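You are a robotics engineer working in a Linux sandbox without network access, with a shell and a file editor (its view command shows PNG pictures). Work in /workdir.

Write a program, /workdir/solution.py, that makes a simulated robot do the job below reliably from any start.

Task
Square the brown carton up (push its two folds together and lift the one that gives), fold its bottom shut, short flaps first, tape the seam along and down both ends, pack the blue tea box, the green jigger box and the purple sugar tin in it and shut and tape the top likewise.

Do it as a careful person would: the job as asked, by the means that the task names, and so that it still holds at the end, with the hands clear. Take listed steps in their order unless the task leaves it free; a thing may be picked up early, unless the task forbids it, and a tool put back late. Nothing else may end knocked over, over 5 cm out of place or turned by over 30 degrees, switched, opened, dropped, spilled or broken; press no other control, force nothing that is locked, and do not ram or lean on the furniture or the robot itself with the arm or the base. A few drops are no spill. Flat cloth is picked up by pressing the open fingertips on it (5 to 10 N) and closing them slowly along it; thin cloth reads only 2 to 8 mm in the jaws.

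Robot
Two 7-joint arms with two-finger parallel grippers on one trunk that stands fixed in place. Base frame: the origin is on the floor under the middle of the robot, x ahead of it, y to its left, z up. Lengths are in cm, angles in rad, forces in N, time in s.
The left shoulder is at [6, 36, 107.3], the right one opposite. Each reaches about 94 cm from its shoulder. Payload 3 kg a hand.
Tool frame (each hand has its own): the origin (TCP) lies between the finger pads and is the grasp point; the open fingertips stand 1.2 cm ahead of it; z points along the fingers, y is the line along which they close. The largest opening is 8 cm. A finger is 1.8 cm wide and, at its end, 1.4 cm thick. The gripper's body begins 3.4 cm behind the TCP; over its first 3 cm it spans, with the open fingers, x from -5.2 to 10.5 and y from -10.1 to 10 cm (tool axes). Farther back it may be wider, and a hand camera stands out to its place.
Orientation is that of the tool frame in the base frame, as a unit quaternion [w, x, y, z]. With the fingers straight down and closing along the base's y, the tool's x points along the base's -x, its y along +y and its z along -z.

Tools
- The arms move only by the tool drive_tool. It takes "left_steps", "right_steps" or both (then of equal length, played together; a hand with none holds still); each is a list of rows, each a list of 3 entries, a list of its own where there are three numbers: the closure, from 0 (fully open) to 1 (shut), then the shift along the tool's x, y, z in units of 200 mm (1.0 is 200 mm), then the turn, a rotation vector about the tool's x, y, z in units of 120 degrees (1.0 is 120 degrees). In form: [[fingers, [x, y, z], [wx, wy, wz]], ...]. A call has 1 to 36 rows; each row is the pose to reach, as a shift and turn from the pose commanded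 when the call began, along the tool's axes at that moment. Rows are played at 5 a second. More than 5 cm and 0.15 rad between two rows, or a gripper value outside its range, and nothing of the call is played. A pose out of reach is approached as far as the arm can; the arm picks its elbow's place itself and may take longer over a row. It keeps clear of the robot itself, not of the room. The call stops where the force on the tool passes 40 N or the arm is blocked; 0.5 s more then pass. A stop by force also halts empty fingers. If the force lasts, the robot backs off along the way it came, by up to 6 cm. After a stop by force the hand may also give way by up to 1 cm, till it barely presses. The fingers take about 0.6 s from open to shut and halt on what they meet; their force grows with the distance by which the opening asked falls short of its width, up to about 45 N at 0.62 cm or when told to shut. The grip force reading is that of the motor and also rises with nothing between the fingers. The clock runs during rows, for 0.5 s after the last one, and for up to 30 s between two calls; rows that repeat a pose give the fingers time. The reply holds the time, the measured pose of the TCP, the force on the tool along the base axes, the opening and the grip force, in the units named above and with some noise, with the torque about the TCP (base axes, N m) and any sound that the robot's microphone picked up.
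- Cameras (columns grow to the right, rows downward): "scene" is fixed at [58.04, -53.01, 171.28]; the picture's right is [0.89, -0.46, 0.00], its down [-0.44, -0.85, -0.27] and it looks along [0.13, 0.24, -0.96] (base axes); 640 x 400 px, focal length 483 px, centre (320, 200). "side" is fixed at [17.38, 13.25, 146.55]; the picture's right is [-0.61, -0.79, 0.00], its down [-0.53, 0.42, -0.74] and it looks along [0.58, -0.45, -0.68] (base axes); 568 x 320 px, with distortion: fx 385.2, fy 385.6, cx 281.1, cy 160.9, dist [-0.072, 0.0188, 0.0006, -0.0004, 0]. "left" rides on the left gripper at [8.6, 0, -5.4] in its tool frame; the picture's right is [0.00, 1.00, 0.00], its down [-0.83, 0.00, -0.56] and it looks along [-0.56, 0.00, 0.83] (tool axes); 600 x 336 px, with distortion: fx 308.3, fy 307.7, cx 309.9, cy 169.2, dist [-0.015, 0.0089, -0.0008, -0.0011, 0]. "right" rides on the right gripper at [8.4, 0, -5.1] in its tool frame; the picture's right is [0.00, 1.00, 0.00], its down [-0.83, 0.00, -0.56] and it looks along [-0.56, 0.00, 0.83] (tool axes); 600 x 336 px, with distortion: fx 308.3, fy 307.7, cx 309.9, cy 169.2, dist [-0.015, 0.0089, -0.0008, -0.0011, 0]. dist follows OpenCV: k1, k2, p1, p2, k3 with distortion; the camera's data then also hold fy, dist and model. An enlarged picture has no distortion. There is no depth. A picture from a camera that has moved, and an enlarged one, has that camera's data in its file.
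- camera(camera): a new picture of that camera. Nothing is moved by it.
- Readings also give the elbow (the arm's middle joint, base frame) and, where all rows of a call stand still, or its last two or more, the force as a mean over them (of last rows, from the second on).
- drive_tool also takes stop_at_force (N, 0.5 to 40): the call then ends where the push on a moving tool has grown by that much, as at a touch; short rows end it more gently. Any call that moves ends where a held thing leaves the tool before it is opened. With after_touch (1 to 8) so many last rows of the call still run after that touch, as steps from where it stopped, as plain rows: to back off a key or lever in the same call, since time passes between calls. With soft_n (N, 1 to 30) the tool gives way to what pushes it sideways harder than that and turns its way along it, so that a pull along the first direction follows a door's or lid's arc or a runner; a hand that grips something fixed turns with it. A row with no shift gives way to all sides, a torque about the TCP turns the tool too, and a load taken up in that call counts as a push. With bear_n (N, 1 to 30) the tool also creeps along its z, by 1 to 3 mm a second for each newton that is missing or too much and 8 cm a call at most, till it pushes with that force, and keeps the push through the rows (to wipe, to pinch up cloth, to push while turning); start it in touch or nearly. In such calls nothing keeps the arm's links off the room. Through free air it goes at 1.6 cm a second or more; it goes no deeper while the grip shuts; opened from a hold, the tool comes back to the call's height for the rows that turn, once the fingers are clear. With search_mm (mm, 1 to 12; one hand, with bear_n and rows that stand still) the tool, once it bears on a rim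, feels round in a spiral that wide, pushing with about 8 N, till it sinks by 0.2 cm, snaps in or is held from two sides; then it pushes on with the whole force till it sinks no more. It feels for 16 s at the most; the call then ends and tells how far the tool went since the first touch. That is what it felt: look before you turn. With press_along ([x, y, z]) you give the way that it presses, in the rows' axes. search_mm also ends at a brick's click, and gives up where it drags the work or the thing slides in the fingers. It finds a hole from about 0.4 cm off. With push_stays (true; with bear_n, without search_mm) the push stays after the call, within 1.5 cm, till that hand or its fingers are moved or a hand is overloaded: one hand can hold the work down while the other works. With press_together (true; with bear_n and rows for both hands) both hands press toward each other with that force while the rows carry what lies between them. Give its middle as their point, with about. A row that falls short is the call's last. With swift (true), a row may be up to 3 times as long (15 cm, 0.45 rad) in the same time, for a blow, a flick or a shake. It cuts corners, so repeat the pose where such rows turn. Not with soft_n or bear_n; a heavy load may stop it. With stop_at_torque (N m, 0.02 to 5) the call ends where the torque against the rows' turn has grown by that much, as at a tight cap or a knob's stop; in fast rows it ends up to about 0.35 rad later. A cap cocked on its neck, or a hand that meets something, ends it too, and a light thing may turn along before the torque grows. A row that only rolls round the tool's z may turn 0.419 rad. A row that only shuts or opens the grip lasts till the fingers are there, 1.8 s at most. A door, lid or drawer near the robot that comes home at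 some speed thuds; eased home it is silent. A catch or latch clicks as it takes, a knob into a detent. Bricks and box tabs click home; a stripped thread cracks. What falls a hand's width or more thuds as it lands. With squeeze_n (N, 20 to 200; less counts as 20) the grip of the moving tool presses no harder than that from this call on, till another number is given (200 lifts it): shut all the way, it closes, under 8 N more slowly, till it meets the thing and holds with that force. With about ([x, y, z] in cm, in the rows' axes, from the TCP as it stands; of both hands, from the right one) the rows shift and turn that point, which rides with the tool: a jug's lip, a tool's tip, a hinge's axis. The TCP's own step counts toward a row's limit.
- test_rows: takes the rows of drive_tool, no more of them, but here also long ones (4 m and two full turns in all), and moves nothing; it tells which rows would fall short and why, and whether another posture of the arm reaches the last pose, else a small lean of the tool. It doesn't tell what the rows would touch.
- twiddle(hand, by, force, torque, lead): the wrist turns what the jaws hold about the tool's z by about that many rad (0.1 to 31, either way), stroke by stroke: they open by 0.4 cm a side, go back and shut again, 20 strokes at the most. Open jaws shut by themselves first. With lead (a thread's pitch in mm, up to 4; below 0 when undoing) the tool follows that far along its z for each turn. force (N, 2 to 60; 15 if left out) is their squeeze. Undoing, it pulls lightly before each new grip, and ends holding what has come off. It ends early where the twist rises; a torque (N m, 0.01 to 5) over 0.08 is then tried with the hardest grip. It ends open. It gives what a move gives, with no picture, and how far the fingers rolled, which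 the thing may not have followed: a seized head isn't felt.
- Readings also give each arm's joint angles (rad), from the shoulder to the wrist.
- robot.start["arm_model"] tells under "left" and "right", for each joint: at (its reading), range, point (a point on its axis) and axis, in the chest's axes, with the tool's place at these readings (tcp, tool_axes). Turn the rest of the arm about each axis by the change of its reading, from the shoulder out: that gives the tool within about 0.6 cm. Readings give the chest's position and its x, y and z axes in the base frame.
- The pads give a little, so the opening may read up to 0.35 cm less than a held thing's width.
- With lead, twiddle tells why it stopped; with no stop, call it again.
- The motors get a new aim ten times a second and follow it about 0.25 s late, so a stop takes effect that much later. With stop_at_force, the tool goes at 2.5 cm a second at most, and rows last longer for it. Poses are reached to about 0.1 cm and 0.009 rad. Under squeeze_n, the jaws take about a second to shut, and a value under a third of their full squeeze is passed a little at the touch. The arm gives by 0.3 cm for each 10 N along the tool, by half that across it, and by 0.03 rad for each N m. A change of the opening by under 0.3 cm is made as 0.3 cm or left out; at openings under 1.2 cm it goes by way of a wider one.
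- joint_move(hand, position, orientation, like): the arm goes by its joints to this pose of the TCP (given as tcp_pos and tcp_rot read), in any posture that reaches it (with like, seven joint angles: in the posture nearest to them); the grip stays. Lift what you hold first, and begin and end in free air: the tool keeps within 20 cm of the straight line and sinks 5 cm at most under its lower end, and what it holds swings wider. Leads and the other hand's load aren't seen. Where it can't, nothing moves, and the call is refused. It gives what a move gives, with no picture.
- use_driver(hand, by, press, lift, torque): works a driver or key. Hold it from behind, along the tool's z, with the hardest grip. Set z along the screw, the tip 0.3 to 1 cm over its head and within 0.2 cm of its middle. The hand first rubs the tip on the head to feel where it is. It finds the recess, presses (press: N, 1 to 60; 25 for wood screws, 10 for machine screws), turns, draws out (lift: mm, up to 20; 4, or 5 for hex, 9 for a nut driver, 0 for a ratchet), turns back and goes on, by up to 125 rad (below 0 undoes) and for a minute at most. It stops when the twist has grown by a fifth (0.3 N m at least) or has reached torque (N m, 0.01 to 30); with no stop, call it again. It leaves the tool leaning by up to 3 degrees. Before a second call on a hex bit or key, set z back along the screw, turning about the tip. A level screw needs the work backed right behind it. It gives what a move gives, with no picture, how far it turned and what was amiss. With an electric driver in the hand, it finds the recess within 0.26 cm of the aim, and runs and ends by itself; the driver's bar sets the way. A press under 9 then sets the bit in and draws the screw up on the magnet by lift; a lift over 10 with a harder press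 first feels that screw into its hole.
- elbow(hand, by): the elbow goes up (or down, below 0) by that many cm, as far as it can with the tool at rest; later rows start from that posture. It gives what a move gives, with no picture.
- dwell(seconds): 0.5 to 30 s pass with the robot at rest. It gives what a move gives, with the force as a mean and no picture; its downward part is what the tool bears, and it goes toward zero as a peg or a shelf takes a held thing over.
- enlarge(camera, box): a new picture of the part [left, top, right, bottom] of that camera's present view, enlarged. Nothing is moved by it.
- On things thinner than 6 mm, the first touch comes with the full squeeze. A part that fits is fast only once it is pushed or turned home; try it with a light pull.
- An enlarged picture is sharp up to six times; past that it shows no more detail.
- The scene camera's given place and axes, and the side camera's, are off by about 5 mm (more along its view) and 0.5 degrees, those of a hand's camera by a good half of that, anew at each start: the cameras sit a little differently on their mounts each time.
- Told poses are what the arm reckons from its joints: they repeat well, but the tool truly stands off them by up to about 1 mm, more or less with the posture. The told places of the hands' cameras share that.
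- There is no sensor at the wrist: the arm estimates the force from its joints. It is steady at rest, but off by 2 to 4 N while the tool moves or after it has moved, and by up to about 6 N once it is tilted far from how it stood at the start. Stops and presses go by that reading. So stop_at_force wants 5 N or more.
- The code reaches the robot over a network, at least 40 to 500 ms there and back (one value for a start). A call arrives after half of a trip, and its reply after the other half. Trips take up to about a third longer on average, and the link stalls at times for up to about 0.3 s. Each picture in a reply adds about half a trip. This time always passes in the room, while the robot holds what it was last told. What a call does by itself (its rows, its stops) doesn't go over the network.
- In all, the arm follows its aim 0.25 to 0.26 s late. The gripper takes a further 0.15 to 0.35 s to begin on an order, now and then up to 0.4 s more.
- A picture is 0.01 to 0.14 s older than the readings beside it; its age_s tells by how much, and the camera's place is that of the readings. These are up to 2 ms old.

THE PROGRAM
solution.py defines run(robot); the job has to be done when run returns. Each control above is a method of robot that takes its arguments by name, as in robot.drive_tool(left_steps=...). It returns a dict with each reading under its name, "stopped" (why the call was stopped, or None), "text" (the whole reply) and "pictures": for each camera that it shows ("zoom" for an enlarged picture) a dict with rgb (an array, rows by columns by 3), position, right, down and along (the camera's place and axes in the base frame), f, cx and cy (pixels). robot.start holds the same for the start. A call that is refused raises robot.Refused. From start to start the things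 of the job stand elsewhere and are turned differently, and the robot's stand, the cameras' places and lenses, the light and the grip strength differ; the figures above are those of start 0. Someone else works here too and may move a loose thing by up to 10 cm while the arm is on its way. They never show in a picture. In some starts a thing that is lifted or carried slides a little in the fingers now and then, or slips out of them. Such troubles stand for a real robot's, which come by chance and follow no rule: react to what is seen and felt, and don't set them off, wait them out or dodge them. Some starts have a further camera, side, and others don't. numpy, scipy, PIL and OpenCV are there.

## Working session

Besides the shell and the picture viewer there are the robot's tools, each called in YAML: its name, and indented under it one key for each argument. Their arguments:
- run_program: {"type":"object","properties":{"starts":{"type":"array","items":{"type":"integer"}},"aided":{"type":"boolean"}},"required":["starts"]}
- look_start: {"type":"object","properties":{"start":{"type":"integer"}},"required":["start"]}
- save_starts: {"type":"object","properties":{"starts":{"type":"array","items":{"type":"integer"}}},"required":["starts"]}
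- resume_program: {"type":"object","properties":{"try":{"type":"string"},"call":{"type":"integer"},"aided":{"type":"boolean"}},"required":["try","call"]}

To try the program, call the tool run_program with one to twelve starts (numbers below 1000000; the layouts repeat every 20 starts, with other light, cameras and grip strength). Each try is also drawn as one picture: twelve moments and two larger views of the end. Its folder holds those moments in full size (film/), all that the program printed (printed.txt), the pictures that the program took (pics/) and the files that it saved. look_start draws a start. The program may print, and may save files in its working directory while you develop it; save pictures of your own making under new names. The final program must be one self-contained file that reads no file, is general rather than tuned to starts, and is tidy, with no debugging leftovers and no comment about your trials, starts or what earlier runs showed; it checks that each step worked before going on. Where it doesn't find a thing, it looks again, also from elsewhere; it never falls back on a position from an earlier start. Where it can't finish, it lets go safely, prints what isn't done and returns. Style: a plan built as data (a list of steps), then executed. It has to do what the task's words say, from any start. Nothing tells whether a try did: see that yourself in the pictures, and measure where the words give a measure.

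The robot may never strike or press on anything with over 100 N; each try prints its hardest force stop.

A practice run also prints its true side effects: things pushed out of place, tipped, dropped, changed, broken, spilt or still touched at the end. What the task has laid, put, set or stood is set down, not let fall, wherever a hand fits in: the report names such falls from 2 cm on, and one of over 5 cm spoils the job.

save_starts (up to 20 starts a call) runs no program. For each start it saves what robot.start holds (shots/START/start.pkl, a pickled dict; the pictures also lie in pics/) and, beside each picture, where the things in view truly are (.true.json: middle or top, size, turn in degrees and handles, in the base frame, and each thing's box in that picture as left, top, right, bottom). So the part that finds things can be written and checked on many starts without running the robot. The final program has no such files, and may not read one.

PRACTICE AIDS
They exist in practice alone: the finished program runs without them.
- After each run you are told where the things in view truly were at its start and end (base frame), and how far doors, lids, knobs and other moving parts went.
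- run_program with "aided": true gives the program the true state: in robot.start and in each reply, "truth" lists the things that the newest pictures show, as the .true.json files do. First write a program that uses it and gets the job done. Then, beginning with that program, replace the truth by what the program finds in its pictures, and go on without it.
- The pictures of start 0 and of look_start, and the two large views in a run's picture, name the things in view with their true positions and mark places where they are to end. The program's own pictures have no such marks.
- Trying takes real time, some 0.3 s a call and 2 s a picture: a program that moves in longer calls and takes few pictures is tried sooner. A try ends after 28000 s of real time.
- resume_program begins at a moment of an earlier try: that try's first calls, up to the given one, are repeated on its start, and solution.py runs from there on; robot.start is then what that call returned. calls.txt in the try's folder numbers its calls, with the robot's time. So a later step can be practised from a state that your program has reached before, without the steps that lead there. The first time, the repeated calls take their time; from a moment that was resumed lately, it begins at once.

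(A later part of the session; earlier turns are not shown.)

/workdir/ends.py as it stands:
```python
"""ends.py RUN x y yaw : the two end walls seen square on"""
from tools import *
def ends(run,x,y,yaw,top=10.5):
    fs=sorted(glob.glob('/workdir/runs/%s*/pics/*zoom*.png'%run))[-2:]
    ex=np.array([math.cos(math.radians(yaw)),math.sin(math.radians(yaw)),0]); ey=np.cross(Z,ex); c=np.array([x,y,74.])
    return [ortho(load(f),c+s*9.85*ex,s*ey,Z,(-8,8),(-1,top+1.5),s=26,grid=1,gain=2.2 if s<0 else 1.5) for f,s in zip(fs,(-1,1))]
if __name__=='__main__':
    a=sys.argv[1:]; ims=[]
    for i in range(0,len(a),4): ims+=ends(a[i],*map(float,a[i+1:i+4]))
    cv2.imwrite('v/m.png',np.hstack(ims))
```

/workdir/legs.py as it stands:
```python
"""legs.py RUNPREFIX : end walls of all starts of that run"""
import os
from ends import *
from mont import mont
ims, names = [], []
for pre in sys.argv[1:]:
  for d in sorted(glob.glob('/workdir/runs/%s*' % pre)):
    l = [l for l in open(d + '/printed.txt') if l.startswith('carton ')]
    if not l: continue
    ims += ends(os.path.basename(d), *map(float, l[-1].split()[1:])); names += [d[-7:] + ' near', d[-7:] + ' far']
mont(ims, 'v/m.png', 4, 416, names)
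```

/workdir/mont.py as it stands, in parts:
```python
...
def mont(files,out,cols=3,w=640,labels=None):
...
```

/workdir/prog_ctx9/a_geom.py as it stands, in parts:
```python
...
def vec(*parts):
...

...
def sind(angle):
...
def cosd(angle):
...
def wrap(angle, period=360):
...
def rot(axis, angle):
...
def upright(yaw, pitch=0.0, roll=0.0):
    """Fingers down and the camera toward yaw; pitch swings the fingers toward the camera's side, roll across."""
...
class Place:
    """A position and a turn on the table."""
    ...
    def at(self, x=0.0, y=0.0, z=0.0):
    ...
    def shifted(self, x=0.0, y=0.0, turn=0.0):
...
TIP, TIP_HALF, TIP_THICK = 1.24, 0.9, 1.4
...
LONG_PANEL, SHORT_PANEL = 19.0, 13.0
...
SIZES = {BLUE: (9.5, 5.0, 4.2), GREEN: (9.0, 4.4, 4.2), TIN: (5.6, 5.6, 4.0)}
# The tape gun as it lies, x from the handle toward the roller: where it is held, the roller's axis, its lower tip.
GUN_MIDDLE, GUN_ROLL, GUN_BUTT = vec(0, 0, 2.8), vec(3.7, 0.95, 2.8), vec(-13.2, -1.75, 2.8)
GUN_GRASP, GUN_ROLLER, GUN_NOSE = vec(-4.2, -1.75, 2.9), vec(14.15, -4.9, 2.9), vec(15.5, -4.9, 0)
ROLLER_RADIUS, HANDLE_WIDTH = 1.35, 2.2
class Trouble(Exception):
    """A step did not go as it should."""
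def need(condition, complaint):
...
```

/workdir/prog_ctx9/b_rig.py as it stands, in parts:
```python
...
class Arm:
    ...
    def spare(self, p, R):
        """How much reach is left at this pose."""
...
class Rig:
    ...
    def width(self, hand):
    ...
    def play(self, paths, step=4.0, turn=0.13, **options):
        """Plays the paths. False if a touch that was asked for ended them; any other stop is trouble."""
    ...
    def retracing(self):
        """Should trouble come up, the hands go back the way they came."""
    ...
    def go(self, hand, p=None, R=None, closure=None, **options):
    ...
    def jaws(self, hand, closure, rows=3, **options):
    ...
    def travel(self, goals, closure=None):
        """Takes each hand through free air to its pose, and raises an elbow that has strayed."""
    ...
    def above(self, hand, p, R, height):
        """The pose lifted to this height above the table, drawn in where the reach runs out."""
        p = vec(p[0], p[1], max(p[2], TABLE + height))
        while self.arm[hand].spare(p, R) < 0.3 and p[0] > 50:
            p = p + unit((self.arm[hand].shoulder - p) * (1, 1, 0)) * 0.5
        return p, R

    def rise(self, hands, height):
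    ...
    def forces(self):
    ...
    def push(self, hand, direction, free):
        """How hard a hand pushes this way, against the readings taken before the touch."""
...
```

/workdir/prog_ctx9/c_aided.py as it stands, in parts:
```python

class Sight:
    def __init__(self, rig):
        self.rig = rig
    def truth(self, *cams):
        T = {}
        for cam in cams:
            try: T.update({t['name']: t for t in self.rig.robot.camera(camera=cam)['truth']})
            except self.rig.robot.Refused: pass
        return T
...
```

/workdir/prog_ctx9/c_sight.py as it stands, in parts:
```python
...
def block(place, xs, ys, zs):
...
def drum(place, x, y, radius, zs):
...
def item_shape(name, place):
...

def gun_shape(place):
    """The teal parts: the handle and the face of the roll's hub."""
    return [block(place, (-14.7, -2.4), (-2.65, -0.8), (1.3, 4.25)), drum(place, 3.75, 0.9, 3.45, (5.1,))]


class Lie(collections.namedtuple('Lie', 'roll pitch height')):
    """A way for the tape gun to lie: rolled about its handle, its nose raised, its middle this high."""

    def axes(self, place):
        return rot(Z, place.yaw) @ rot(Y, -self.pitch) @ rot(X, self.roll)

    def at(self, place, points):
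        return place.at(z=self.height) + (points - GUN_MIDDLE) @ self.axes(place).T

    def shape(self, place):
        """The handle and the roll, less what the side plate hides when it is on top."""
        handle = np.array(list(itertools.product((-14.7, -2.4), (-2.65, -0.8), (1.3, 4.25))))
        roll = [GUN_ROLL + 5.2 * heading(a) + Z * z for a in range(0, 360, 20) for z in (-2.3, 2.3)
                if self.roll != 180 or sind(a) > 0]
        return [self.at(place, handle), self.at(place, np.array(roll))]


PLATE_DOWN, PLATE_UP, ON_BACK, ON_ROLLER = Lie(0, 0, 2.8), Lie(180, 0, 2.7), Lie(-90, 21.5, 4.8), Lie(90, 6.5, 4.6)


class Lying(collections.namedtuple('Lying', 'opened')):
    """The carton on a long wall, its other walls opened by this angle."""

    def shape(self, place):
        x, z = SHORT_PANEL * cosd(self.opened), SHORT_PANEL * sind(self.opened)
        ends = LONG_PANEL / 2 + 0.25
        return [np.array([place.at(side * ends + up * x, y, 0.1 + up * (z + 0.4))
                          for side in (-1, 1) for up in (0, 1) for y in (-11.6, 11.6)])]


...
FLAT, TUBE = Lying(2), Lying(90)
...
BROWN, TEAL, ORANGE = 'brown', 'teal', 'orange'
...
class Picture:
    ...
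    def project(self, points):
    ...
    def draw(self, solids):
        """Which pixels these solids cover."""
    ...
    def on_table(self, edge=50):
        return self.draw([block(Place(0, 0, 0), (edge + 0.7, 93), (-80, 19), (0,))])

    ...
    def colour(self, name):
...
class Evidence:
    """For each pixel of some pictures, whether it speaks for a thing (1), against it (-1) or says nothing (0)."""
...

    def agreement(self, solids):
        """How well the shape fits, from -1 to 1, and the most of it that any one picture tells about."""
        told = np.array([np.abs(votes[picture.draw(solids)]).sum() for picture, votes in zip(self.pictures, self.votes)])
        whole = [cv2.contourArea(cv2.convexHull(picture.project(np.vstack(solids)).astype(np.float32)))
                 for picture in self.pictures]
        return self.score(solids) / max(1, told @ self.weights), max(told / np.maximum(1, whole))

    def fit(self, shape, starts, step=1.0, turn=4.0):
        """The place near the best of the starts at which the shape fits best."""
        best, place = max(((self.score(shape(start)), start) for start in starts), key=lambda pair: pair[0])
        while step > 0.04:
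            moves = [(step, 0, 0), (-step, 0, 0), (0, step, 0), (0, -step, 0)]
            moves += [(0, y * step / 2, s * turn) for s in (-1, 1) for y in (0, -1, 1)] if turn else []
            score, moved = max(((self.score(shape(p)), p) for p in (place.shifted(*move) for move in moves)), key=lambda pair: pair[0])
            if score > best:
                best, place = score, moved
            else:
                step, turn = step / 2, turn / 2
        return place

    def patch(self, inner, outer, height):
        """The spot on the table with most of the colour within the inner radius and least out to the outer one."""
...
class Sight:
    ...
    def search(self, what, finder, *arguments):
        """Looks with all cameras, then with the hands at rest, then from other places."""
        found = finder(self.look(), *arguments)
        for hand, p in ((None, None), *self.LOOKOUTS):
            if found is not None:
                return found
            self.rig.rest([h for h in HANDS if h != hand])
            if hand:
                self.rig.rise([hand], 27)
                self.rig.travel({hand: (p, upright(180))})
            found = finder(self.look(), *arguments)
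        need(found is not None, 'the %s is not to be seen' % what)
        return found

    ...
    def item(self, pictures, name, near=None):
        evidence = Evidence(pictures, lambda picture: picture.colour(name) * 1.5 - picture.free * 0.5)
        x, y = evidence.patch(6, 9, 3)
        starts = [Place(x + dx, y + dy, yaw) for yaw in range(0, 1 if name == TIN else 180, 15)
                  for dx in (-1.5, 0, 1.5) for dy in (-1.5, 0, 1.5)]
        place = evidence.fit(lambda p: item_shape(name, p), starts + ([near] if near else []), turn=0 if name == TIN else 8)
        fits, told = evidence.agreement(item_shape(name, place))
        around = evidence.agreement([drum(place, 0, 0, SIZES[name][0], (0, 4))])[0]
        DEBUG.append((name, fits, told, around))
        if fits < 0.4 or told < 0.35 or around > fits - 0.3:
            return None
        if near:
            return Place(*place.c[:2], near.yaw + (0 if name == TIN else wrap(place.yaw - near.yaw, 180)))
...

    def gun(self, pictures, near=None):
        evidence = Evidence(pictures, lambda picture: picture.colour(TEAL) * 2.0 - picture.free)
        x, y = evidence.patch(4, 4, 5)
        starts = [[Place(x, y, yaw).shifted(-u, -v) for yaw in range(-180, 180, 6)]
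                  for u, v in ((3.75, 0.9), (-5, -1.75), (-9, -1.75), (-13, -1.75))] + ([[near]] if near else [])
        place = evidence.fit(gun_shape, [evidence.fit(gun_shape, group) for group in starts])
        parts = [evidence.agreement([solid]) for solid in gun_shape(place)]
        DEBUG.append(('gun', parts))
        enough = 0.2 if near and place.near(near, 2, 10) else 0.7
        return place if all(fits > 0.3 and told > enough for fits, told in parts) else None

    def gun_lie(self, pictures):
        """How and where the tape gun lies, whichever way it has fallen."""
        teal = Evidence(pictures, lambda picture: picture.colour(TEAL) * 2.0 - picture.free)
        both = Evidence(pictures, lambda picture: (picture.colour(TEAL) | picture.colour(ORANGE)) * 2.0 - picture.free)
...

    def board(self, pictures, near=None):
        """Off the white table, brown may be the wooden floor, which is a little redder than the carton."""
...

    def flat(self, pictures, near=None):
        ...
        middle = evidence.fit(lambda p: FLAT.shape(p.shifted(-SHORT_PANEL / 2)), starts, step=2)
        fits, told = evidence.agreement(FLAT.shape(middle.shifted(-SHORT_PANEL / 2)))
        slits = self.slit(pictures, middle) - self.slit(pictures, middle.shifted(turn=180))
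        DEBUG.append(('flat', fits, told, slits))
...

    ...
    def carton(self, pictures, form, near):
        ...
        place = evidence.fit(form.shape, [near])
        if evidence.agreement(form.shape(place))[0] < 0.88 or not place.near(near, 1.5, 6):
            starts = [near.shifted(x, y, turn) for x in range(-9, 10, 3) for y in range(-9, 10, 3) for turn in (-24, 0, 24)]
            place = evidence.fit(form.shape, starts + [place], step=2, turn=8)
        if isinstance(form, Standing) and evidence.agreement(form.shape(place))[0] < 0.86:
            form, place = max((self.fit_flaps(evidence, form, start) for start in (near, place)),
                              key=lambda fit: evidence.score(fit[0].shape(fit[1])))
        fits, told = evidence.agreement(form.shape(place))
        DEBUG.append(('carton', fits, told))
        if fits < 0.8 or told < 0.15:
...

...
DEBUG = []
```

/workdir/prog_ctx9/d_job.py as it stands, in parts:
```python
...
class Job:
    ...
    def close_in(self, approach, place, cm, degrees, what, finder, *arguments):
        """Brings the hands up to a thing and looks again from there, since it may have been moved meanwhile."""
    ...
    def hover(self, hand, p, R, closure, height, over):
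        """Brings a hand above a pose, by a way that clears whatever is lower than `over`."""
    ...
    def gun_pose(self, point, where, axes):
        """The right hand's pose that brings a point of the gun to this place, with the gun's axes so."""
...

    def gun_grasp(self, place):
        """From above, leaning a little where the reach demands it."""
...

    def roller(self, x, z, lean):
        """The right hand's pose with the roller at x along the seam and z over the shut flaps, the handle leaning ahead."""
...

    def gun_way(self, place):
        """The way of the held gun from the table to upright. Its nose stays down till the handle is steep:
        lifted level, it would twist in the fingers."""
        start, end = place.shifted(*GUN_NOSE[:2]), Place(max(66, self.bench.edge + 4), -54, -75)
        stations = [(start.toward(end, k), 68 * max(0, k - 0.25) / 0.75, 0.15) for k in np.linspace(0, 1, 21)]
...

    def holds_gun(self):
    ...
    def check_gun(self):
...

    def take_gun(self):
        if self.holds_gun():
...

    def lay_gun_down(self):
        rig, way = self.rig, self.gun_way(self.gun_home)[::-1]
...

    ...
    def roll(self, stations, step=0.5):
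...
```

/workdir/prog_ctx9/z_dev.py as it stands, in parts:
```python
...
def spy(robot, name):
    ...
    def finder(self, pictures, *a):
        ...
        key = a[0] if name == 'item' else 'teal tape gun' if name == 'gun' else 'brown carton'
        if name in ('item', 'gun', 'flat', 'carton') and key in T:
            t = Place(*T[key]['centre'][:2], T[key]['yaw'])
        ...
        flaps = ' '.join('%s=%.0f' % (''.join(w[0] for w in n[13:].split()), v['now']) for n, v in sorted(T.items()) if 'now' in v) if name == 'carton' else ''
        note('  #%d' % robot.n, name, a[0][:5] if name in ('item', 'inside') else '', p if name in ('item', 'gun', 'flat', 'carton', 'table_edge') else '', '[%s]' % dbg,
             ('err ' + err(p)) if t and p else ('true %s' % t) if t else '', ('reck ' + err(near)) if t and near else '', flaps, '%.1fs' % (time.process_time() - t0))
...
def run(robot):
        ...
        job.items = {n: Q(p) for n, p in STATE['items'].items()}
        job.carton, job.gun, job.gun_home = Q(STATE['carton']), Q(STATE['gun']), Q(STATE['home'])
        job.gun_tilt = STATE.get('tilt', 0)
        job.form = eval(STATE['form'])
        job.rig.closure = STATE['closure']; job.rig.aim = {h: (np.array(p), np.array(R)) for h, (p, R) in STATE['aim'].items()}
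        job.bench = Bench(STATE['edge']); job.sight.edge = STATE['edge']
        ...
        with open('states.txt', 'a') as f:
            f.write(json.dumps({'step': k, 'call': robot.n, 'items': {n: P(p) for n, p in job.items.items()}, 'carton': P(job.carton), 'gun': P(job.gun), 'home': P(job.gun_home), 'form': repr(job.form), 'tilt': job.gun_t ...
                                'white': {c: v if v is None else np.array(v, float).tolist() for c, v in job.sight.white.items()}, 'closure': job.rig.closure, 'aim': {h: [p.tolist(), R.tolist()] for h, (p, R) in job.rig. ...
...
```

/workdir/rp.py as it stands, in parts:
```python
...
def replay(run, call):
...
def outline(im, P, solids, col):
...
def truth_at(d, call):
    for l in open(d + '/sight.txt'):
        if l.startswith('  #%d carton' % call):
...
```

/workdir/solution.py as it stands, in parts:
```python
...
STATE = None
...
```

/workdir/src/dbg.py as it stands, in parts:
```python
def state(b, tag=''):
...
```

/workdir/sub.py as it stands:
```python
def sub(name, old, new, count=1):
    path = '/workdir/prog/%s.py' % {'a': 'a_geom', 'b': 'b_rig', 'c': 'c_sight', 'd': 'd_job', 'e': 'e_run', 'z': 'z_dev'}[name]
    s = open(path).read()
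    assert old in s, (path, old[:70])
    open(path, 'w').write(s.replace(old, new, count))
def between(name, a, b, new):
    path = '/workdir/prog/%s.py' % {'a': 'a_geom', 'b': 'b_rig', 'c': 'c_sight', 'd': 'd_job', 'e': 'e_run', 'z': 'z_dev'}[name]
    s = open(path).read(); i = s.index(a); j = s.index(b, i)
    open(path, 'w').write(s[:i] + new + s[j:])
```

View /workdir/v/m.png

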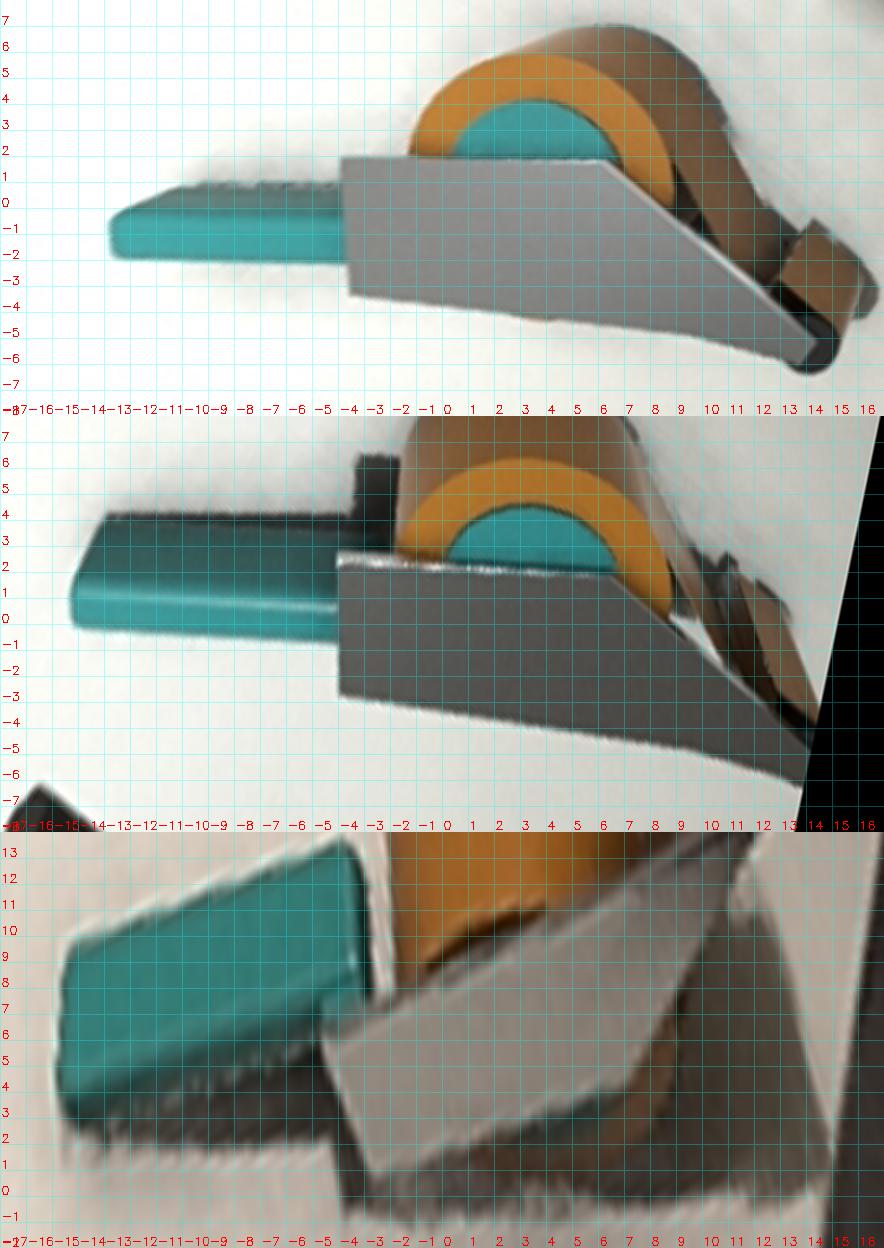

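```bash
cd /workdir
python3 - <<'E'
from sub import *
between('c', "    def shape(self, place):\n        \"\"\"The handle and the roll, less", "PLATE_DOWN,", '''    def parts(self, place, eye):
        """The handle, the hub's face and the roll as seen from there, and the side plate if it hides them."""
        behind = (eye - place.at(z=self.height)) @ self.axes(place)[:, 2] < -GUN_MIDDLE[2]
        parts = (GUN_HANDLE, GUN_HUB * (1, 1, 0.1 if behind else 1), GUN_TAPE) + (GUN_PLATE,) * int(behind)
        return [self.at(place, part) for part in parts]


''')
between('c', "def gun_shape(place):", "class Lie(", '''ORIGIN = Place(0, 0, 0)
GUN_HANDLE = block(ORIGIN, (-14.9, -2.4), (-2.65, -0.8), (1.3, 4.25)) - ORIGIN.c
GUN_HUB = drum(ORIGIN, 3.75, 0.9, 3.45, (5.1,)) - ORIGIN.c
GUN_TAPE = drum(ORIGIN, 3.75, 0.9, 5.2, (0.6, 5.1)) - ORIGIN.c
GUN_PLATE = np.array([(-4, 1.9, 0), (6, 1.9, 0), (14.2, -5.6, 0), (-3.8, -3.3, 0)])


def gun_shape(place):
    """The teal parts: the handle and the face of the roll's hub."""
    return [block(place, (-14.7, -2.4), (-2.65, -0.8), (1.3, 4.25)), drum(place, 3.75, 0.9, 3.45, (5.1,))]


''')
sub('c', "class Sight:", '''class GunEvidence(Evidence):
    """What speaks for the tape gun: teal where its handle and hub would show, and tape where its roll would."""

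    def __init__(self, pictures):
        super().__init__(pictures, lambda picture: picture.colour(TEAL) * 2.0 - picture.free)
        self.tape = Evidence(pictures, lambda picture: (picture.colour(ORANGE) | picture.colour(BROWN)) * 2.0 - picture.free)

    def tally(self, lie, place):
        """For each picture the votes on the handle, the hub and the roll."""
        for picture, teal, tape in zip(self.pictures, self.votes, self.tape.votes):
            handle, hub, roll, *plate = lie.parts(place, picture.position)
            shown = ~picture.draw(plate)
            handle, hub = picture.draw([handle]) & shown, picture.draw([hub]) & shown
            yield teal[handle], teal[hub], tape[picture.draw([roll]) & shown & ~hub & ~handle]

    def score(self, pose):
        return sum(float(handle.sum() + hub.sum() + 0.5 * roll.sum()) for handle, hub, roll in self.tally(*pose))


class Sight:''')
between('c', "    def gun_lie(self, pictures):", "    def board(", '''    def gun_lie(self, pictures, near=None):
        """How and where the tape gun lies, whichever way it has fallen."""
        evidence = GunEvidence(pictures)
        x, y = evidence.patch(4, 4, 4)
        fits = []
        for lie in (PLATE_DOWN, PLATE_UP, ON_BACK, ON_ROLLER):
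            spots = lie.at(ORIGIN, np.array([GUN_ROLL, GUN_GRASP, GUN_BUTT, (GUN_GRASP + GUN_BUTT) / 2]))
            starts = [Place(x, y, yaw).shifted(-u, -v) for yaw in range(-180, 180, 12) for u, v, _ in spots]
            starts = sorted(starts, key=lambda place: -evidence.score((lie, place)))[:3]
            fits += [(lie, evidence.fit(lambda place: (lie, place), [start])) for start in starts]
        best = max(fits, key=evidence.score)
        votes = [np.concatenate(part) for part in zip(*evidence.tally(*best))]
        DEBUG.append(('lie', [(v.sum() / (np.abs(v).sum() + 1), np.abs(v).sum()) for v in votes], [max(evidence.score(f) for f in fits[k:k + 3]) / evidence.score(best) for k in (0, 3, 6, 9)]))
        return best

''')
E
cat > gl.py <<'E'
"""gl.py [pic] RUN:CALL... overlay of gun_lie"""
from rp import *
import time
ims = []
for a in sys.argv[1:]:
    if a == 'pic': continue
    run, call = a.split(':'); r, S = replay(run, int(call)); t = time.time(); f = S.gun_lie(S.pictures)
    d = [x for x in DEBUG if x[0] == 'lie'][-1]
    l = [l for l in open(r.d + '/sight.txt') if l.startswith('  #%s gun' % call)]; m = l and re.search(r'true \(.*?\)', l[0])
    print(a[4:], f and (f[0].roll, f[1]), ' '.join('%.2f/%d' % p for p in d[1]), np.round(d[2], 2), '%.1fs' % (time.time() - t), m.group() if m else S.gun(S.pictures))
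    if 'pic' in sys.argv and f:
        for cam, P in list(zip(S.white, S.pictures)):
            if cam in ('scene', 'right'):
                im = np.ascontiguousarray(r.pics[cam]['rgb'][..., ::-1]); outline(im, P, f[0].parts(f[1], P.position), (0, 0, 255)); ims.append(im)
if ims: mont(ims, 'v/m.png', 4, 480, [''] * len(ims))
E
./build >/dev/null; python3 gl.py 068_start8:{239,245,255,260,266,273,278,285,291,298} 068_start6:{201,207,260,264,269,275,280,286,291,297}
```

```text
start8:239 (0, (75.03, -65.09, 10.0 deg)) 0.48/2937 0.80/2755 0.85/5384 [1.   0.3  0.12 0.13] 3.8s (74.95, -65.11, 10.0 deg)
start8:245 (0, (74.83, -65.06, 10.0 deg)) 0.89/13201 0.89/4065 0.83/11943 [1.   0.25 0.22 0.15] 4.8s (74.87, -65.10, 9.8 deg)
start8:255 (180, (71.88, -51.73, -130.5 deg)) 0.68/1477 0.37/997 0.82/3370 [-0.33  1.   -0.11 -0.28] 4.2s true (71.60, -51.70, -130.0 deg)
start8:260 (180, (71.89, -51.71, -130.8 deg)) 0.45/1783 0.32/803 0.83/3295 [-0.42  1.   -0.19 -0.71] 4.0s true (71.90, -51.90, -130.0 deg)
start8:266 (180, (72.23, -51.91, -130.2 deg)) 0.50/1836 0.29/814 0.87/3355 [-0.25  1.   -0.05 -0.53] 4.1s true (72.00, -51.90, -131.0 deg)
start8:273 (180, (72.39, -51.83, -128.5 deg)) 0.58/2611 0.52/1119 0.84/4528 [-0.09  1.   -0.08 -0.3 ] 4.5s true (72.30, -52.00, -131.0 deg)
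start8:278 (180, (72.51, -51.75, -132.5 deg)) 0.58/1419 0.41/933 0.75/3242 [-0.51  1.   -0.29 -0.37] 4.0s true (72.50, -52.10, -131.0 deg)
start8:285 (180, (72.83, -52.23, -131.2 deg)) 0.50/1786 0.28/812 0.86/3314 [-0.29  1.   -0.12 -0.58] 4.3s true (72.70, -52.10, -132.0 deg)
start8:291 (180, (73.09, -52.38, -131.8 deg)) 0.48/1774 0.29/814 0.86/3313 [-0.27  1.   -0.11 -0.58] 4.2s true (72.90, -52.20, -132.0 deg)
start8:298 (180, (72.83, -52.09, -131.5 deg)) 0.86/2172 0.69/1313 0.84/2396 [-0.38  1.   -0.17 -0.27] 4.0s true (73.10, -52.40, -132.0 deg)
start6:201 (0, (79.91, -59.88, 10.2 deg)) 0.37/2801 0.67/1825 0.89/4484 [1.   0.22 0.05 0.08] 4.2s (79.86, -59.84, 10.8 deg)
start6:207 (0, (86.94, -59.20, 155.2 deg)) -0.45/2163 0.87/4634 0.67/13480 [1.   0.67 0.68 0.45] 5.5s (79.66, -59.97, 10.0 deg)
start6:260 (-90, (70.52, -45.63, -143.2 deg)) 0.86/1029 -1.00/275 0.28/2324 [-0.83  0.33  1.   -0.34] 4.7s true (70.90, -45.70, -142.0 deg)
start6:264 (-90, (70.52, -45.63, -143.2 deg)) 0.86/1032 -0.99/272 0.28/2334 [-0.83  0.33  1.   -0.33] 5.0s true (70.90, -45.70, -142.0 deg)
start6:269 (-90, (70.72, -45.52, -144.5 deg)) 0.80/1744 -1.00/255 0.27/2277 [-0.14  0.81  1.   -0.56] 5.1s true (70.90, -45.70, -142.0 deg)
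start6:275 (-90, (70.59, -45.31, -144.0 deg)) 0.89/2324 -0.52/281 0.86/3234 [-0.15  0.24  1.    0.15] 5.7s true (70.90, -45.70, -142.0 deg)
start6:280 (-90, (70.85, -45.69, -140.0 deg)) 0.68/2093 -0.99/186 0.72/4363 [-0.88 -0.03  1.    0.47] 4.3s true (70.90, -45.70, -142.0 deg)
start6:286 (-90, (70.91, -45.50, -143.8 deg)) 0.86/1062 -0.98/216 0.15/2036 [-1.28 -0.23  1.   -0.89] 4.0s true (70.90, -45.70, -142.0 deg)
start6:291 (-90, (70.52, -45.65, -143.0 deg)) 0.85/869 -0.98/219 0.19/2047 [-0.89  0.02  1.   -0.6 ] 4.5s true (70.90, -45.70, -142.0 deg)
start6:297 (-90, (70.94, -45.52, -142.0 deg)) 0.88/3305 -0.99/98 0.92/5114 [-0.12  0.38  1.    0.57] 4.3s true (70.90, -45.70, -142.0 deg)
```

```bash
cd /workdir && python3 gl.py pic 068_start6:{260,269,275} 068_start8:260 >/dev/null
```

```text
(no output)
```

View /workdir/v/m.png

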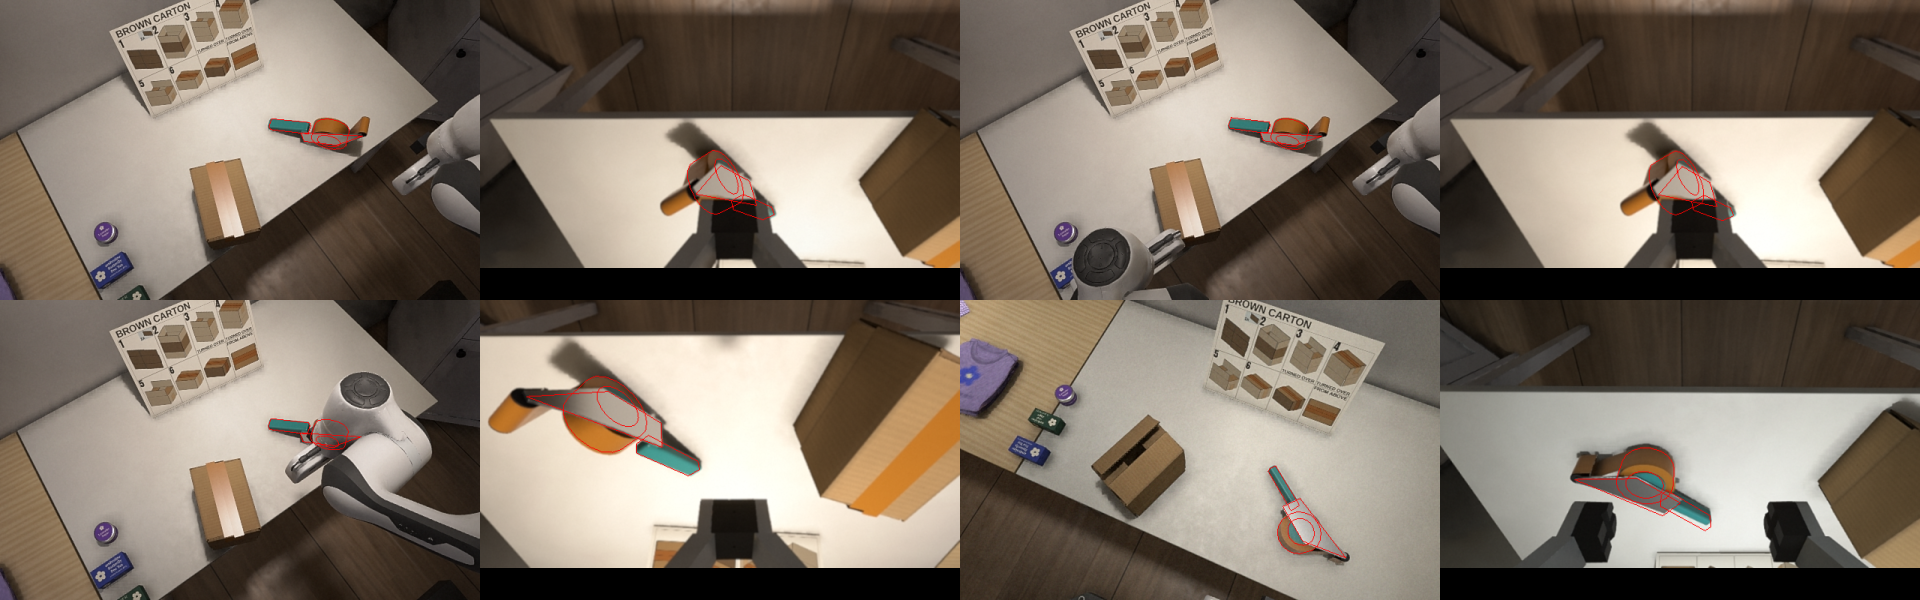

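```bash
cd /workdir && python3 - <<'E'
from sub import *
between('c', "ORIGIN = Place(0, 0, 0)", "class Lying(", '''ORIGIN = Place(0, 0, 0)
GUN_HANDLE = block(ORIGIN, (-14.8, -2.4), (-2.65, -0.8), (1.3, 4.25)) - ORIGIN.c
GUN_HUB = drum(ORIGIN, *GUN_ROLL[:2], 3.45, (5.1,)) - ORIGIN.c
GUN_TAPE = drum(ORIGIN, *GUN_ROLL[:2], 5.2, (0.6, 5.1)) - ORIGIN.c
GUN_PLATE = np.array([(-4, 1.9, 0), (6, 1.9, 0), (14.2, -5.6, 0), (-3.8, -3.3, 0)])

# The ways in which the tape gun can lie: rolled about its handle, its nose raised, its middle this high.
Lie = collections.namedtuple('Lie', 'roll pitch height')
LIES = PLATE_DOWN, PLATE_UP, ON_BACK, ON_ROLLER = Lie(0, 0, 2.8), Lie(180, 0, 2.7), Lie(-90, 21.5, 4.8), Lie(90, 6.5, 4.6)


class Gun:
    """The tape gun on the table."""

    def __init__(self, place, lie=PLATE_DOWN):
        self.place, self.lie = place, lie
        self.middle = place.at(z=lie.height)
        self.axes = rot(Z, place.yaw) @ rot(Y, -lie.pitch) @ rot(X, lie.roll)

    def at(self, points):
        return self.middle + (points - GUN_MIDDLE) @ self.axes.T

    def shifted(self, *move):
        return Gun(self.place.shifted(*move), self.lie)

    def near(self, other, cm, degrees):
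        return self.lie == other.lie and self.place.near(other.place, cm, degrees)

    def parts(self, eye):
        """The handle, the hub's face and the roll as seen from there, and the side plate if it hides them."""
        behind = (eye - self.middle) @ self.axes[:, 2] < -GUN_MIDDLE[2]
        parts = (GUN_HANDLE, GUN_HUB * (1, 1, 0.1), GUN_TAPE, GUN_PLATE) if behind else (GUN_HANDLE, GUN_HUB, GUN_TAPE)
        return [self.at(part) for part in parts]


''')
between('c', "    def tally(self, lie, place):", "class Sight:", '''    def tally(self, gun):
        """For each picture the votes on the handle, the hub and the roll."""
        for picture, teal, tape in zip(self.pictures, self.votes, self.tape.votes):
            handle, hub, roll, *plate = gun.parts(picture.position)
            shown = ~picture.draw(plate)
            handle, hub = picture.draw([handle]) & shown, picture.draw([hub]) & shown
            yield teal[handle], teal[hub], tape[picture.draw([roll]) & shown & ~hub & ~handle]

    def score(self, gun):
        return sum(float(handle.sum() + hub.sum() + 0.5 * roll.sum()) for handle, hub, roll in self.tally(gun))

    def best(self, lie, spot, near):
        """The best fit of a gun that lies this way, with one of its teal parts at the spot or else near its old place."""
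        parts = Gun(ORIGIN, lie).at(np.array([GUN_ROLL, GUN_GRASP, GUN_BUTT, (GUN_GRASP + GUN_BUTT) / 2]))
        starts = [Gun(Place(*spot, yaw).shifted(-x, -y), lie) for yaw in range(-180, 180, 12) for x, y, _ in parts]
        starts = sorted(starts, key=self.score)[-2:] + ([Gun(near.place, lie)] if near else [])
        return max((self.fit(lambda gun: gun, [start]) for start in starts), key=self.score)


''')
between('c', "    def gun(self, pictures, near=None):", "    def board(", '''    def gun(self, pictures, near=None):
        """The tape gun, whichever way it lies."""
        evidence = GunEvidence(pictures)
        spot = evidence.patch(4, 4, 4.5)
        *_, second, gun = sorted((evidence.best(lie, spot, near) for lie in LIES), key=evidence.score)
        handle, _, roll = (votes.sum() / (np.abs(votes).sum() + 50) for votes in map(np.concatenate, zip(*evidence.tally(gun))))
        told = min(evidence.told([gun.at(part)]) for part in (GUN_HANDLE, GUN_TAPE))
        enough = 0.2 if near and gun.near(near, 2, 10) else 0.7
        DEBUG.append(('gun', handle, roll, told, evidence.score(second) / evidence.score(gun)))
        if handle > 0.25 and roll > 0.1 and told > enough and evidence.score(second) < 0.75 * evidence.score(gun):
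            return gun
        return None

''')
between('c', "    def agreement(self, solids):", "    def fit(self, shape", '''    def agreement(self, solids):
        """How well the shape fits, from -1 to 1."""
        counts = [np.abs(votes[picture.draw(solids)]).sum() for picture, votes in zip(self.pictures, self.votes)]
        return self.score(solids) / max(1, np.dot(counts, self.weights))

    def told(self, solids):
        """The largest share of the shape that any one picture tells about."""
        return max(np.abs(votes[picture.draw(solids)]).sum()
                   / max(1, cv2.contourArea(cv2.convexHull(picture.project(np.vstack(solids)).astype(np.float32))))
                   for picture, votes in zip(self.pictures, self.votes))

''')
sub('c', '''        fits, told = evidence.agreement(item_shape(name, place))
        around = evidence.agreement([drum(place, 0, 0, SIZES[name][0], (0, 4))])[0]
''', '''        fits, told = evidence.agreement(item_shape(name, place)), evidence.told(item_shape(name, place))
        around = evidence.agreement([drum(place, 0, 0, SIZES[name][0], (0, 4))])
''')
sub('c', '''        fits, told = evidence.agreement(FLAT.shape(middle.shifted(-SHORT_PANEL / 2)))
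''', '''        shape = FLAT.shape(middle.shifted(-SHORT_PANEL / 2))
        fits, told = evidence.agreement(shape), evidence.told(shape)
''')
sub('c', "evidence.agreement(form.shape(place))[0] < 0.88", "evidence.agreement(form.shape(place)) < 0.88")
sub('c', "evidence.agreement(form.shape(place))[0] < 0.86", "evidence.agreement(form.shape(place)) < 0.86")
sub('c', "fits, told = evidence.agreement(form.shape(place))\n", "fits, told = evidence.agreement(form.shape(place)), evidence.told(form.shape(place))\n")
sub('c', "block(Place(0, 0, 0), (edge", "block(ORIGIN, (edge")
sub('a', "vec(3.7, 0.95, 2.8)", "vec(3.75, 0.9, 2.8)")

between('d', "    def gun_grasp(self, place):", "    def roller(", '''    def gun_grasp(self, gun):
        """From above, leaning a little where the reach demands it."""
        for self.gun_tilt in (0, -4, -8, -12):
            p, R = self.gun_pose(GUN_MIDDLE, gun.middle, gun.axes)
            if self.rig.arm['right'].spare(p, R) > 1:
                break
        return p, R

''')
sub('d', "    def gun_way(self, place):", "    def gun_way(self, gun):")
sub('d', "start, end = place.shifted(*GUN_NOSE[:2]),", "start, end = gun.place.shifted(*GUN_NOSE[:2]),")
between('d', "    def take_gun(self):", "    def lay_gun_down(", '''    def close_in_on_gun(self, pose, closure):
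        """Brings the right hand over the pose that goes with the gun's place, and gives that pose."""
        lie = self.gun.lie

        def approach(gun):
            need(gun.lie == lie, 'the tape gun has turned over')
            self.hover('right', *pose(gun), closure, 6, 22)
        self.gun = self.close_in(approach, self.gun, 1.2, 7, 'tape gun', self.sight.gun)
        return pose(self.gun)

    def grip_handle(self, pose, squeeze):
        rig = self.rig
        p, R = self.close_in_on_gun(pose, 0.3)
        with rig.retracing():
            rig.go('right', p + Z * 4.5, R)
            need(rig.go('right', p, step=1.0, stop_at_force=9), 'the fingers met the tape gun on the way down')
            rig.jaws('right', 1, 6, squeeze_n=squeeze)
            need(abs(rig.width('right') - HANDLE_WIDTH) < 0.5, 'the handle is not between the fingers')

    def topple_gun(self):
        """Pushes a gun that stands on edge over onto its side plate."""
        def beside_roll(gun):
            return gun.at(GUN_ROLL) + gun.axes[:, 2] * 6.5 + Z * (3 + TIP), upright(np.clip(gun.place.yaw % 360 + 180, 0, 720))
        p, _ = self.close_in_on_gun(beside_roll, 1)
        over = -self.gun.axes[:, 2]
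        need(self.rig.go('right', p, step=1.0, stop_at_force=9), 'the fingers met the tape gun on the way down')
        self.rig.play({'right': [(p + over * 2.5,), (p + over * 6 + Z,), (p + over * 10 + Z,)]}, step=0.7)

    def swing_gun(self):
        """Lifts the gun by the end of its handle, where it swivels in a light grip, and lays it on its side plate."""
        rig, goal = self.rig, Gun(Place(max(72, self.bench.edge + 12), -56, -60))
        turn, flip = 180 * (cosd(self.gun.place.yaw - 200) < 0), self.gun.lie == PLATE_UP
        length = GUN_NOSE[0] - GUN_BUTT[0]

        def pose(gun, pitch=0, lift=0.0, tilt=0, turn=turn):
            """The gun stands on its nose at this angle; the hand tilts toward the nose."""
            place = gun.place
            p = gun.at(GUN_BUTT) + place.ex * length * (1 - cosd(pitch)) + Z * (length * sind(pitch) + lift + 0.3)
            return p, rot(place.ey, -tilt) @ upright(place.yaw + turn)
        self.grip_handle(pose, 20)
        rig.play({'right': [pose(self.gun, pitch) for pitch in range(5, 71, 5)] + [pose(self.gun, 70, 5)]}, step=2)
        turn += 180 * flip
        rig.travel({'right': pose(goal, 70, 5, 0, turn)})
        rig.go('right', *pose(goal, 70, 5, 52 * flip, turn))
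        free = rig.forces()
        for pitches in np.array_split(np.arange(70, -1, -2), 6):
            rig.play({'right': [pose(goal, pitch, 0, flip * np.interp(pitch, (15, 60), (0, 52)), turn) for pitch in pitches]}, step=1.0)
            need(rig.push('right', -Z, free) < 20, 'the tape gun does not swivel')
        rig.jaws('right', 0.3)

    def find_gun(self):
        """Looks for the gun, and sees to it that it lies on its side plate with the handle to hand."""
        rig, sight = self.rig, self.sight
        for _ in range(6):
            rig.rise(['right'], 30)
            rig.travel({'right': (sight.GUN_LOOKOUT, upright(180))}, 0.2)
            self.gun = sight.search('tape gun', sight.gun, self.gun)
            if self.gun.lie in (ON_BACK, ON_ROLLER):
                self.topple_gun()
            elif self.gun.lie == PLATE_UP or abs(wrap(self.gun.place.yaw + 40)) > 100:
                self.swing_gun()
            else:
                return
        raise Trouble('the tape gun does not come to lie on its side plate')

    def take_gun(self):
        if not self.holds_gun():
            self.find_gun()
            self.grip_handle(self.gun_grasp, 200)
            self.gun_home = self.gun_home or self.gun
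            self.rig.play({'right': self.gun_way(self.gun)}, step=2.5)
            self.check_gun()

''')
sub('d', "upright(np.clip(gun.place.yaw % 360 + 180, 0, 720))", "upright(gun.place.yaw + 180)")

sub('z', "        if name in ('item', 'gun', 'flat', 'carton') and key in T:", "        found, lie = p, ''\n        if name == 'gun':\n            near = a[-1] and a[-1].place\n            if p: p, lie = p.place, p.lie.roll\n        if name in ('item', 'gun', 'flat', 'carton') and key in T:")
sub('z', "a[0][:5] if name in ('item', 'inside') else '',", "a[0][:5] if name in ('item', 'inside') else lie,")
sub('z', "        return p\n    setattr", "        return found\n    setattr")
sub('z', "Q(STATE['gun']), Q(STATE['home'])", "STATE['gun'] and Gun(Q(STATE['gun'])), STATE['home'] and Gun(Q(STATE['home']))")
sub('z', "'gun': P(job.gun), 'home': P(job.gun_home)", "'gun': P(job.gun and job.gun.place), 'home': P(job.gun_home and job.gun_home.place)")
sub('z', "        job.rig.closure = STATE['closure']; job.rig.aim =", "        if STATE['aim']: job.rig.closure = STATE['closure']; job.rig.aim =")
s = open('build').read().replace("        print('resume', d,", "        if 'call' in opt: state.update(call=int(opt['call']), aim=None, home=[j for j in map(json.loads, open(d + '/states.txt'))][-1]['home'] or eval(opt.get('home', 'None')))\n        print('resume', d,")
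open('build', 'w').write(s)
E
cat > gl.py <<'E'
"""gl.py [pic] RUN:CALL... | RUN (all gun looks)"""
from rp import *
import time
ims, jobs = [], []
for a in sys.argv[1:]:
    if a == 'pic': continue
    if ':' in a: jobs.append(a)
    else: jobs += ['%s:%s' % (a, l.split()[0][1:]) for l in open('runs/%s/sight.txt' % a) if re.match(r'  #\d+ gun', l)]
last = None
for a in jobs:
    run, call = a.split(':'); r, S = replay(run, int(call)); t = time.time()
    near = last[1] if last and last[0] == run else None
    f = S.gun(S.pictures, near); last = (run, f or near)
    d = [x for x in DEBUG if x[0] == 'gun'][-1]
    l = [l for l in open(r.d + '/sight.txt') if l.startswith('  #%s gun' % call)]; m = l and (re.search(r'true \(.*?\)', l[0]) or re.search(r'\(.*?\)', l[0]))
    print(a[9:], f and (f.lie.roll, f.place), np.round(d[1:], 2), m and m.group())
    if 'pic' in sys.argv and f:
        for cam, P in list(zip(S.white, S.pictures)):
            if cam in ('scene', 'right'):
                im = np.ascontiguousarray(r.pics[cam]['rgb'][..., ::-1]); outline(im, P, f.parts(P.position), (0, 0, 255)); ims.append(im)
if ims: mont(ims, 'v/m.png', 4, 480, [''] * len(ims))
E
./build >/dev/null; (python3 gl.py 069_start10 069_start12 069_start13 > /tmp/a.txt &  python3 gl.py 069_start14 069_start16 068_start6:{207,260,269,280} > /tmp/b.txt; wait); cat /tmp/a.txt /tmp/b.txt
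```

```text
10:202 (0, (74.86, -64.93, 10.0 deg)) [0.45 0.8  1.03 0.25] (74.84, -64.91, 10.2 deg)
10:208 (0, (74.52, -65.11, 9.8 deg)) [0.88 0.8  1.03 0.34] (74.58, -65.12, 9.8 deg)
10:268 (0, (75.44, -65.18, 7.5 deg)) [0.79 0.8  0.94 0.54] (75.37, -65.14, 7.5 deg)
10:490 (0, (75.24, -64.78, 10.0 deg)) [0.62 0.8  0.95 0.3 ] (75.05, -64.74, 10.2 deg)
10:496 (0, (74.84, -64.94, 9.5 deg)) [0.93 0.81 0.5  0.5 ] (74.85, -64.93, 9.5 deg)
10:558 (0, (75.09, -65.17, 7.5 deg)) [0.79 0.77 0.94 0.54] (74.88, -65.31, 7.2 deg)
12:203 (0, (74.97, -65.41, 11.2 deg)) [0.43 0.68 1.05 0.3 ] (74.83, -65.48, 11.0 deg)
12:209 (0, (75.32, -65.09, 11.0 deg)) [0.89 0.89 1.05 0.53] (75.45, -65.17, 9.8 deg)
12:262 (0, (75.52, -65.16, 12.5 deg)) [0.73 0.44 0.81 0.46] (75.19, -65.16, 13.0 deg)
12:496 (0, (75.28, -65.52, 10.2 deg)) [0.65 0.69 0.94 0.34] (75.10, -65.60, 10.2 deg)
12:502 (0, (75.54, -65.13, 10.5 deg)) [0.94 0.9  0.61 0.55] (75.66, -65.23, 9.8 deg)
12:556 (0, (75.60, -65.04, 14.5 deg)) [0.74 0.44 0.81 0.48] (75.19, -65.27, 13.5 deg)
13:200 (0, (80.57, -59.76, 10.8 deg)) [0.28 0.76 1.03 0.21] true (80.00, -60.10, 10.0 deg)
13:205 (0, (80.23, -60.24, 7.8 deg)) [0.75 0.76 0.95 0.47] (80.29, -60.32, 7.0 deg)
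13:211 (0, (80.25, -59.79, 10.2 deg)) [0.98 0.8  0.56 0.6 ] (80.27, -59.86, 9.8 deg)
13:266 (0, (80.17, -60.05, 7.8 deg)) [0.74 0.76 0.93 0.48] (80.20, -60.05, 7.8 deg)
13:486 (0, (80.48, -59.66, 10.2 deg)) [0.31 0.78 0.95 0.24] (80.60, -59.68, 10.0 deg)
13:492 (0, (80.32, -59.71, 10.0 deg)) [0.86 0.82 0.95 0.33] (80.29, -59.71, 10.0 deg)
13:545 (0, (80.39, -60.26, 7.8 deg)) [0.74 0.77 0.93 0.48] (80.35, -60.35, 7.0 deg)
14:205 (0, (75.26, -70.45, 10.8 deg)) [0.54 0.8  1.03 0.34] (75.20, -70.42, 11.0 deg)
14:211 (0, (75.14, -70.23, 10.5 deg)) [0.89 0.85 1.03 0.55] (75.23, -70.28, 10.0 deg)
14:267 (0, (75.30, -70.55, 12.5 deg)) [0.88 0.55 0.93 0.47] (75.21, -70.64, 12.0 deg)
14:492 (0, (75.44, -70.63, 11.0 deg)) [0.8  0.79 0.96 0.4 ] (75.30, -70.70, 10.5 deg)
14:498 (0, (75.36, -70.51, 10.0 deg)) [0.96 0.84 0.58 0.56] (75.37, -70.51, 10.0 deg)
14:551 (0, (75.32, -70.61, 11.8 deg)) [0.88 0.54 0.92 0.48] (75.21, -70.67, 11.8 deg)
16:191 (0, (80.03, -60.36, 9.8 deg)) [0.36 0.78 1.03 0.22] (79.86, -60.40, 10.2 deg)
16:197 (0, (80.17, -60.09, 9.8 deg)) [0.88 0.82 1.03 0.55] (80.23, -60.14, 9.2 deg)
16:249 (0, (80.00, -60.50, 9.8 deg)) [0.87 0.74 0.93 0.41] (79.96, -60.57, 9.5 deg)
16:484 (0, (80.13, -60.47, 9.2 deg)) [0.37 0.77 0.95 0.24] (80.06, -60.53, 8.8 deg)
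16:490 (0, (80.43, -60.19, 8.5 deg)) [0.88 0.83 0.96 0.54] (80.50, -60.21, 8.2 deg)
16:542 (0, (79.77, -60.43, 10.0 deg)) [0.87 0.74 0.92 0.42] (79.78, -60.47, 9.8 deg)
6:207 None [-0.44  0.67  1.03  0.68] (79.66, -59.97, 10.0 deg)
6:260 (-90, (70.54, -45.51, -143.5 deg)) [0.84 0.27 0.91 0.32] true (70.90, -45.70, -142.0 deg)
6:269 None [0.8  0.25 0.9  0.8 ] true (70.90, -45.70, -142.0 deg)
6:280 (-90, (70.90, -45.65, -140.0 deg)) [0.67 0.71 0.95 0.46] true (70.90, -45.70, -142.0 deg)
```

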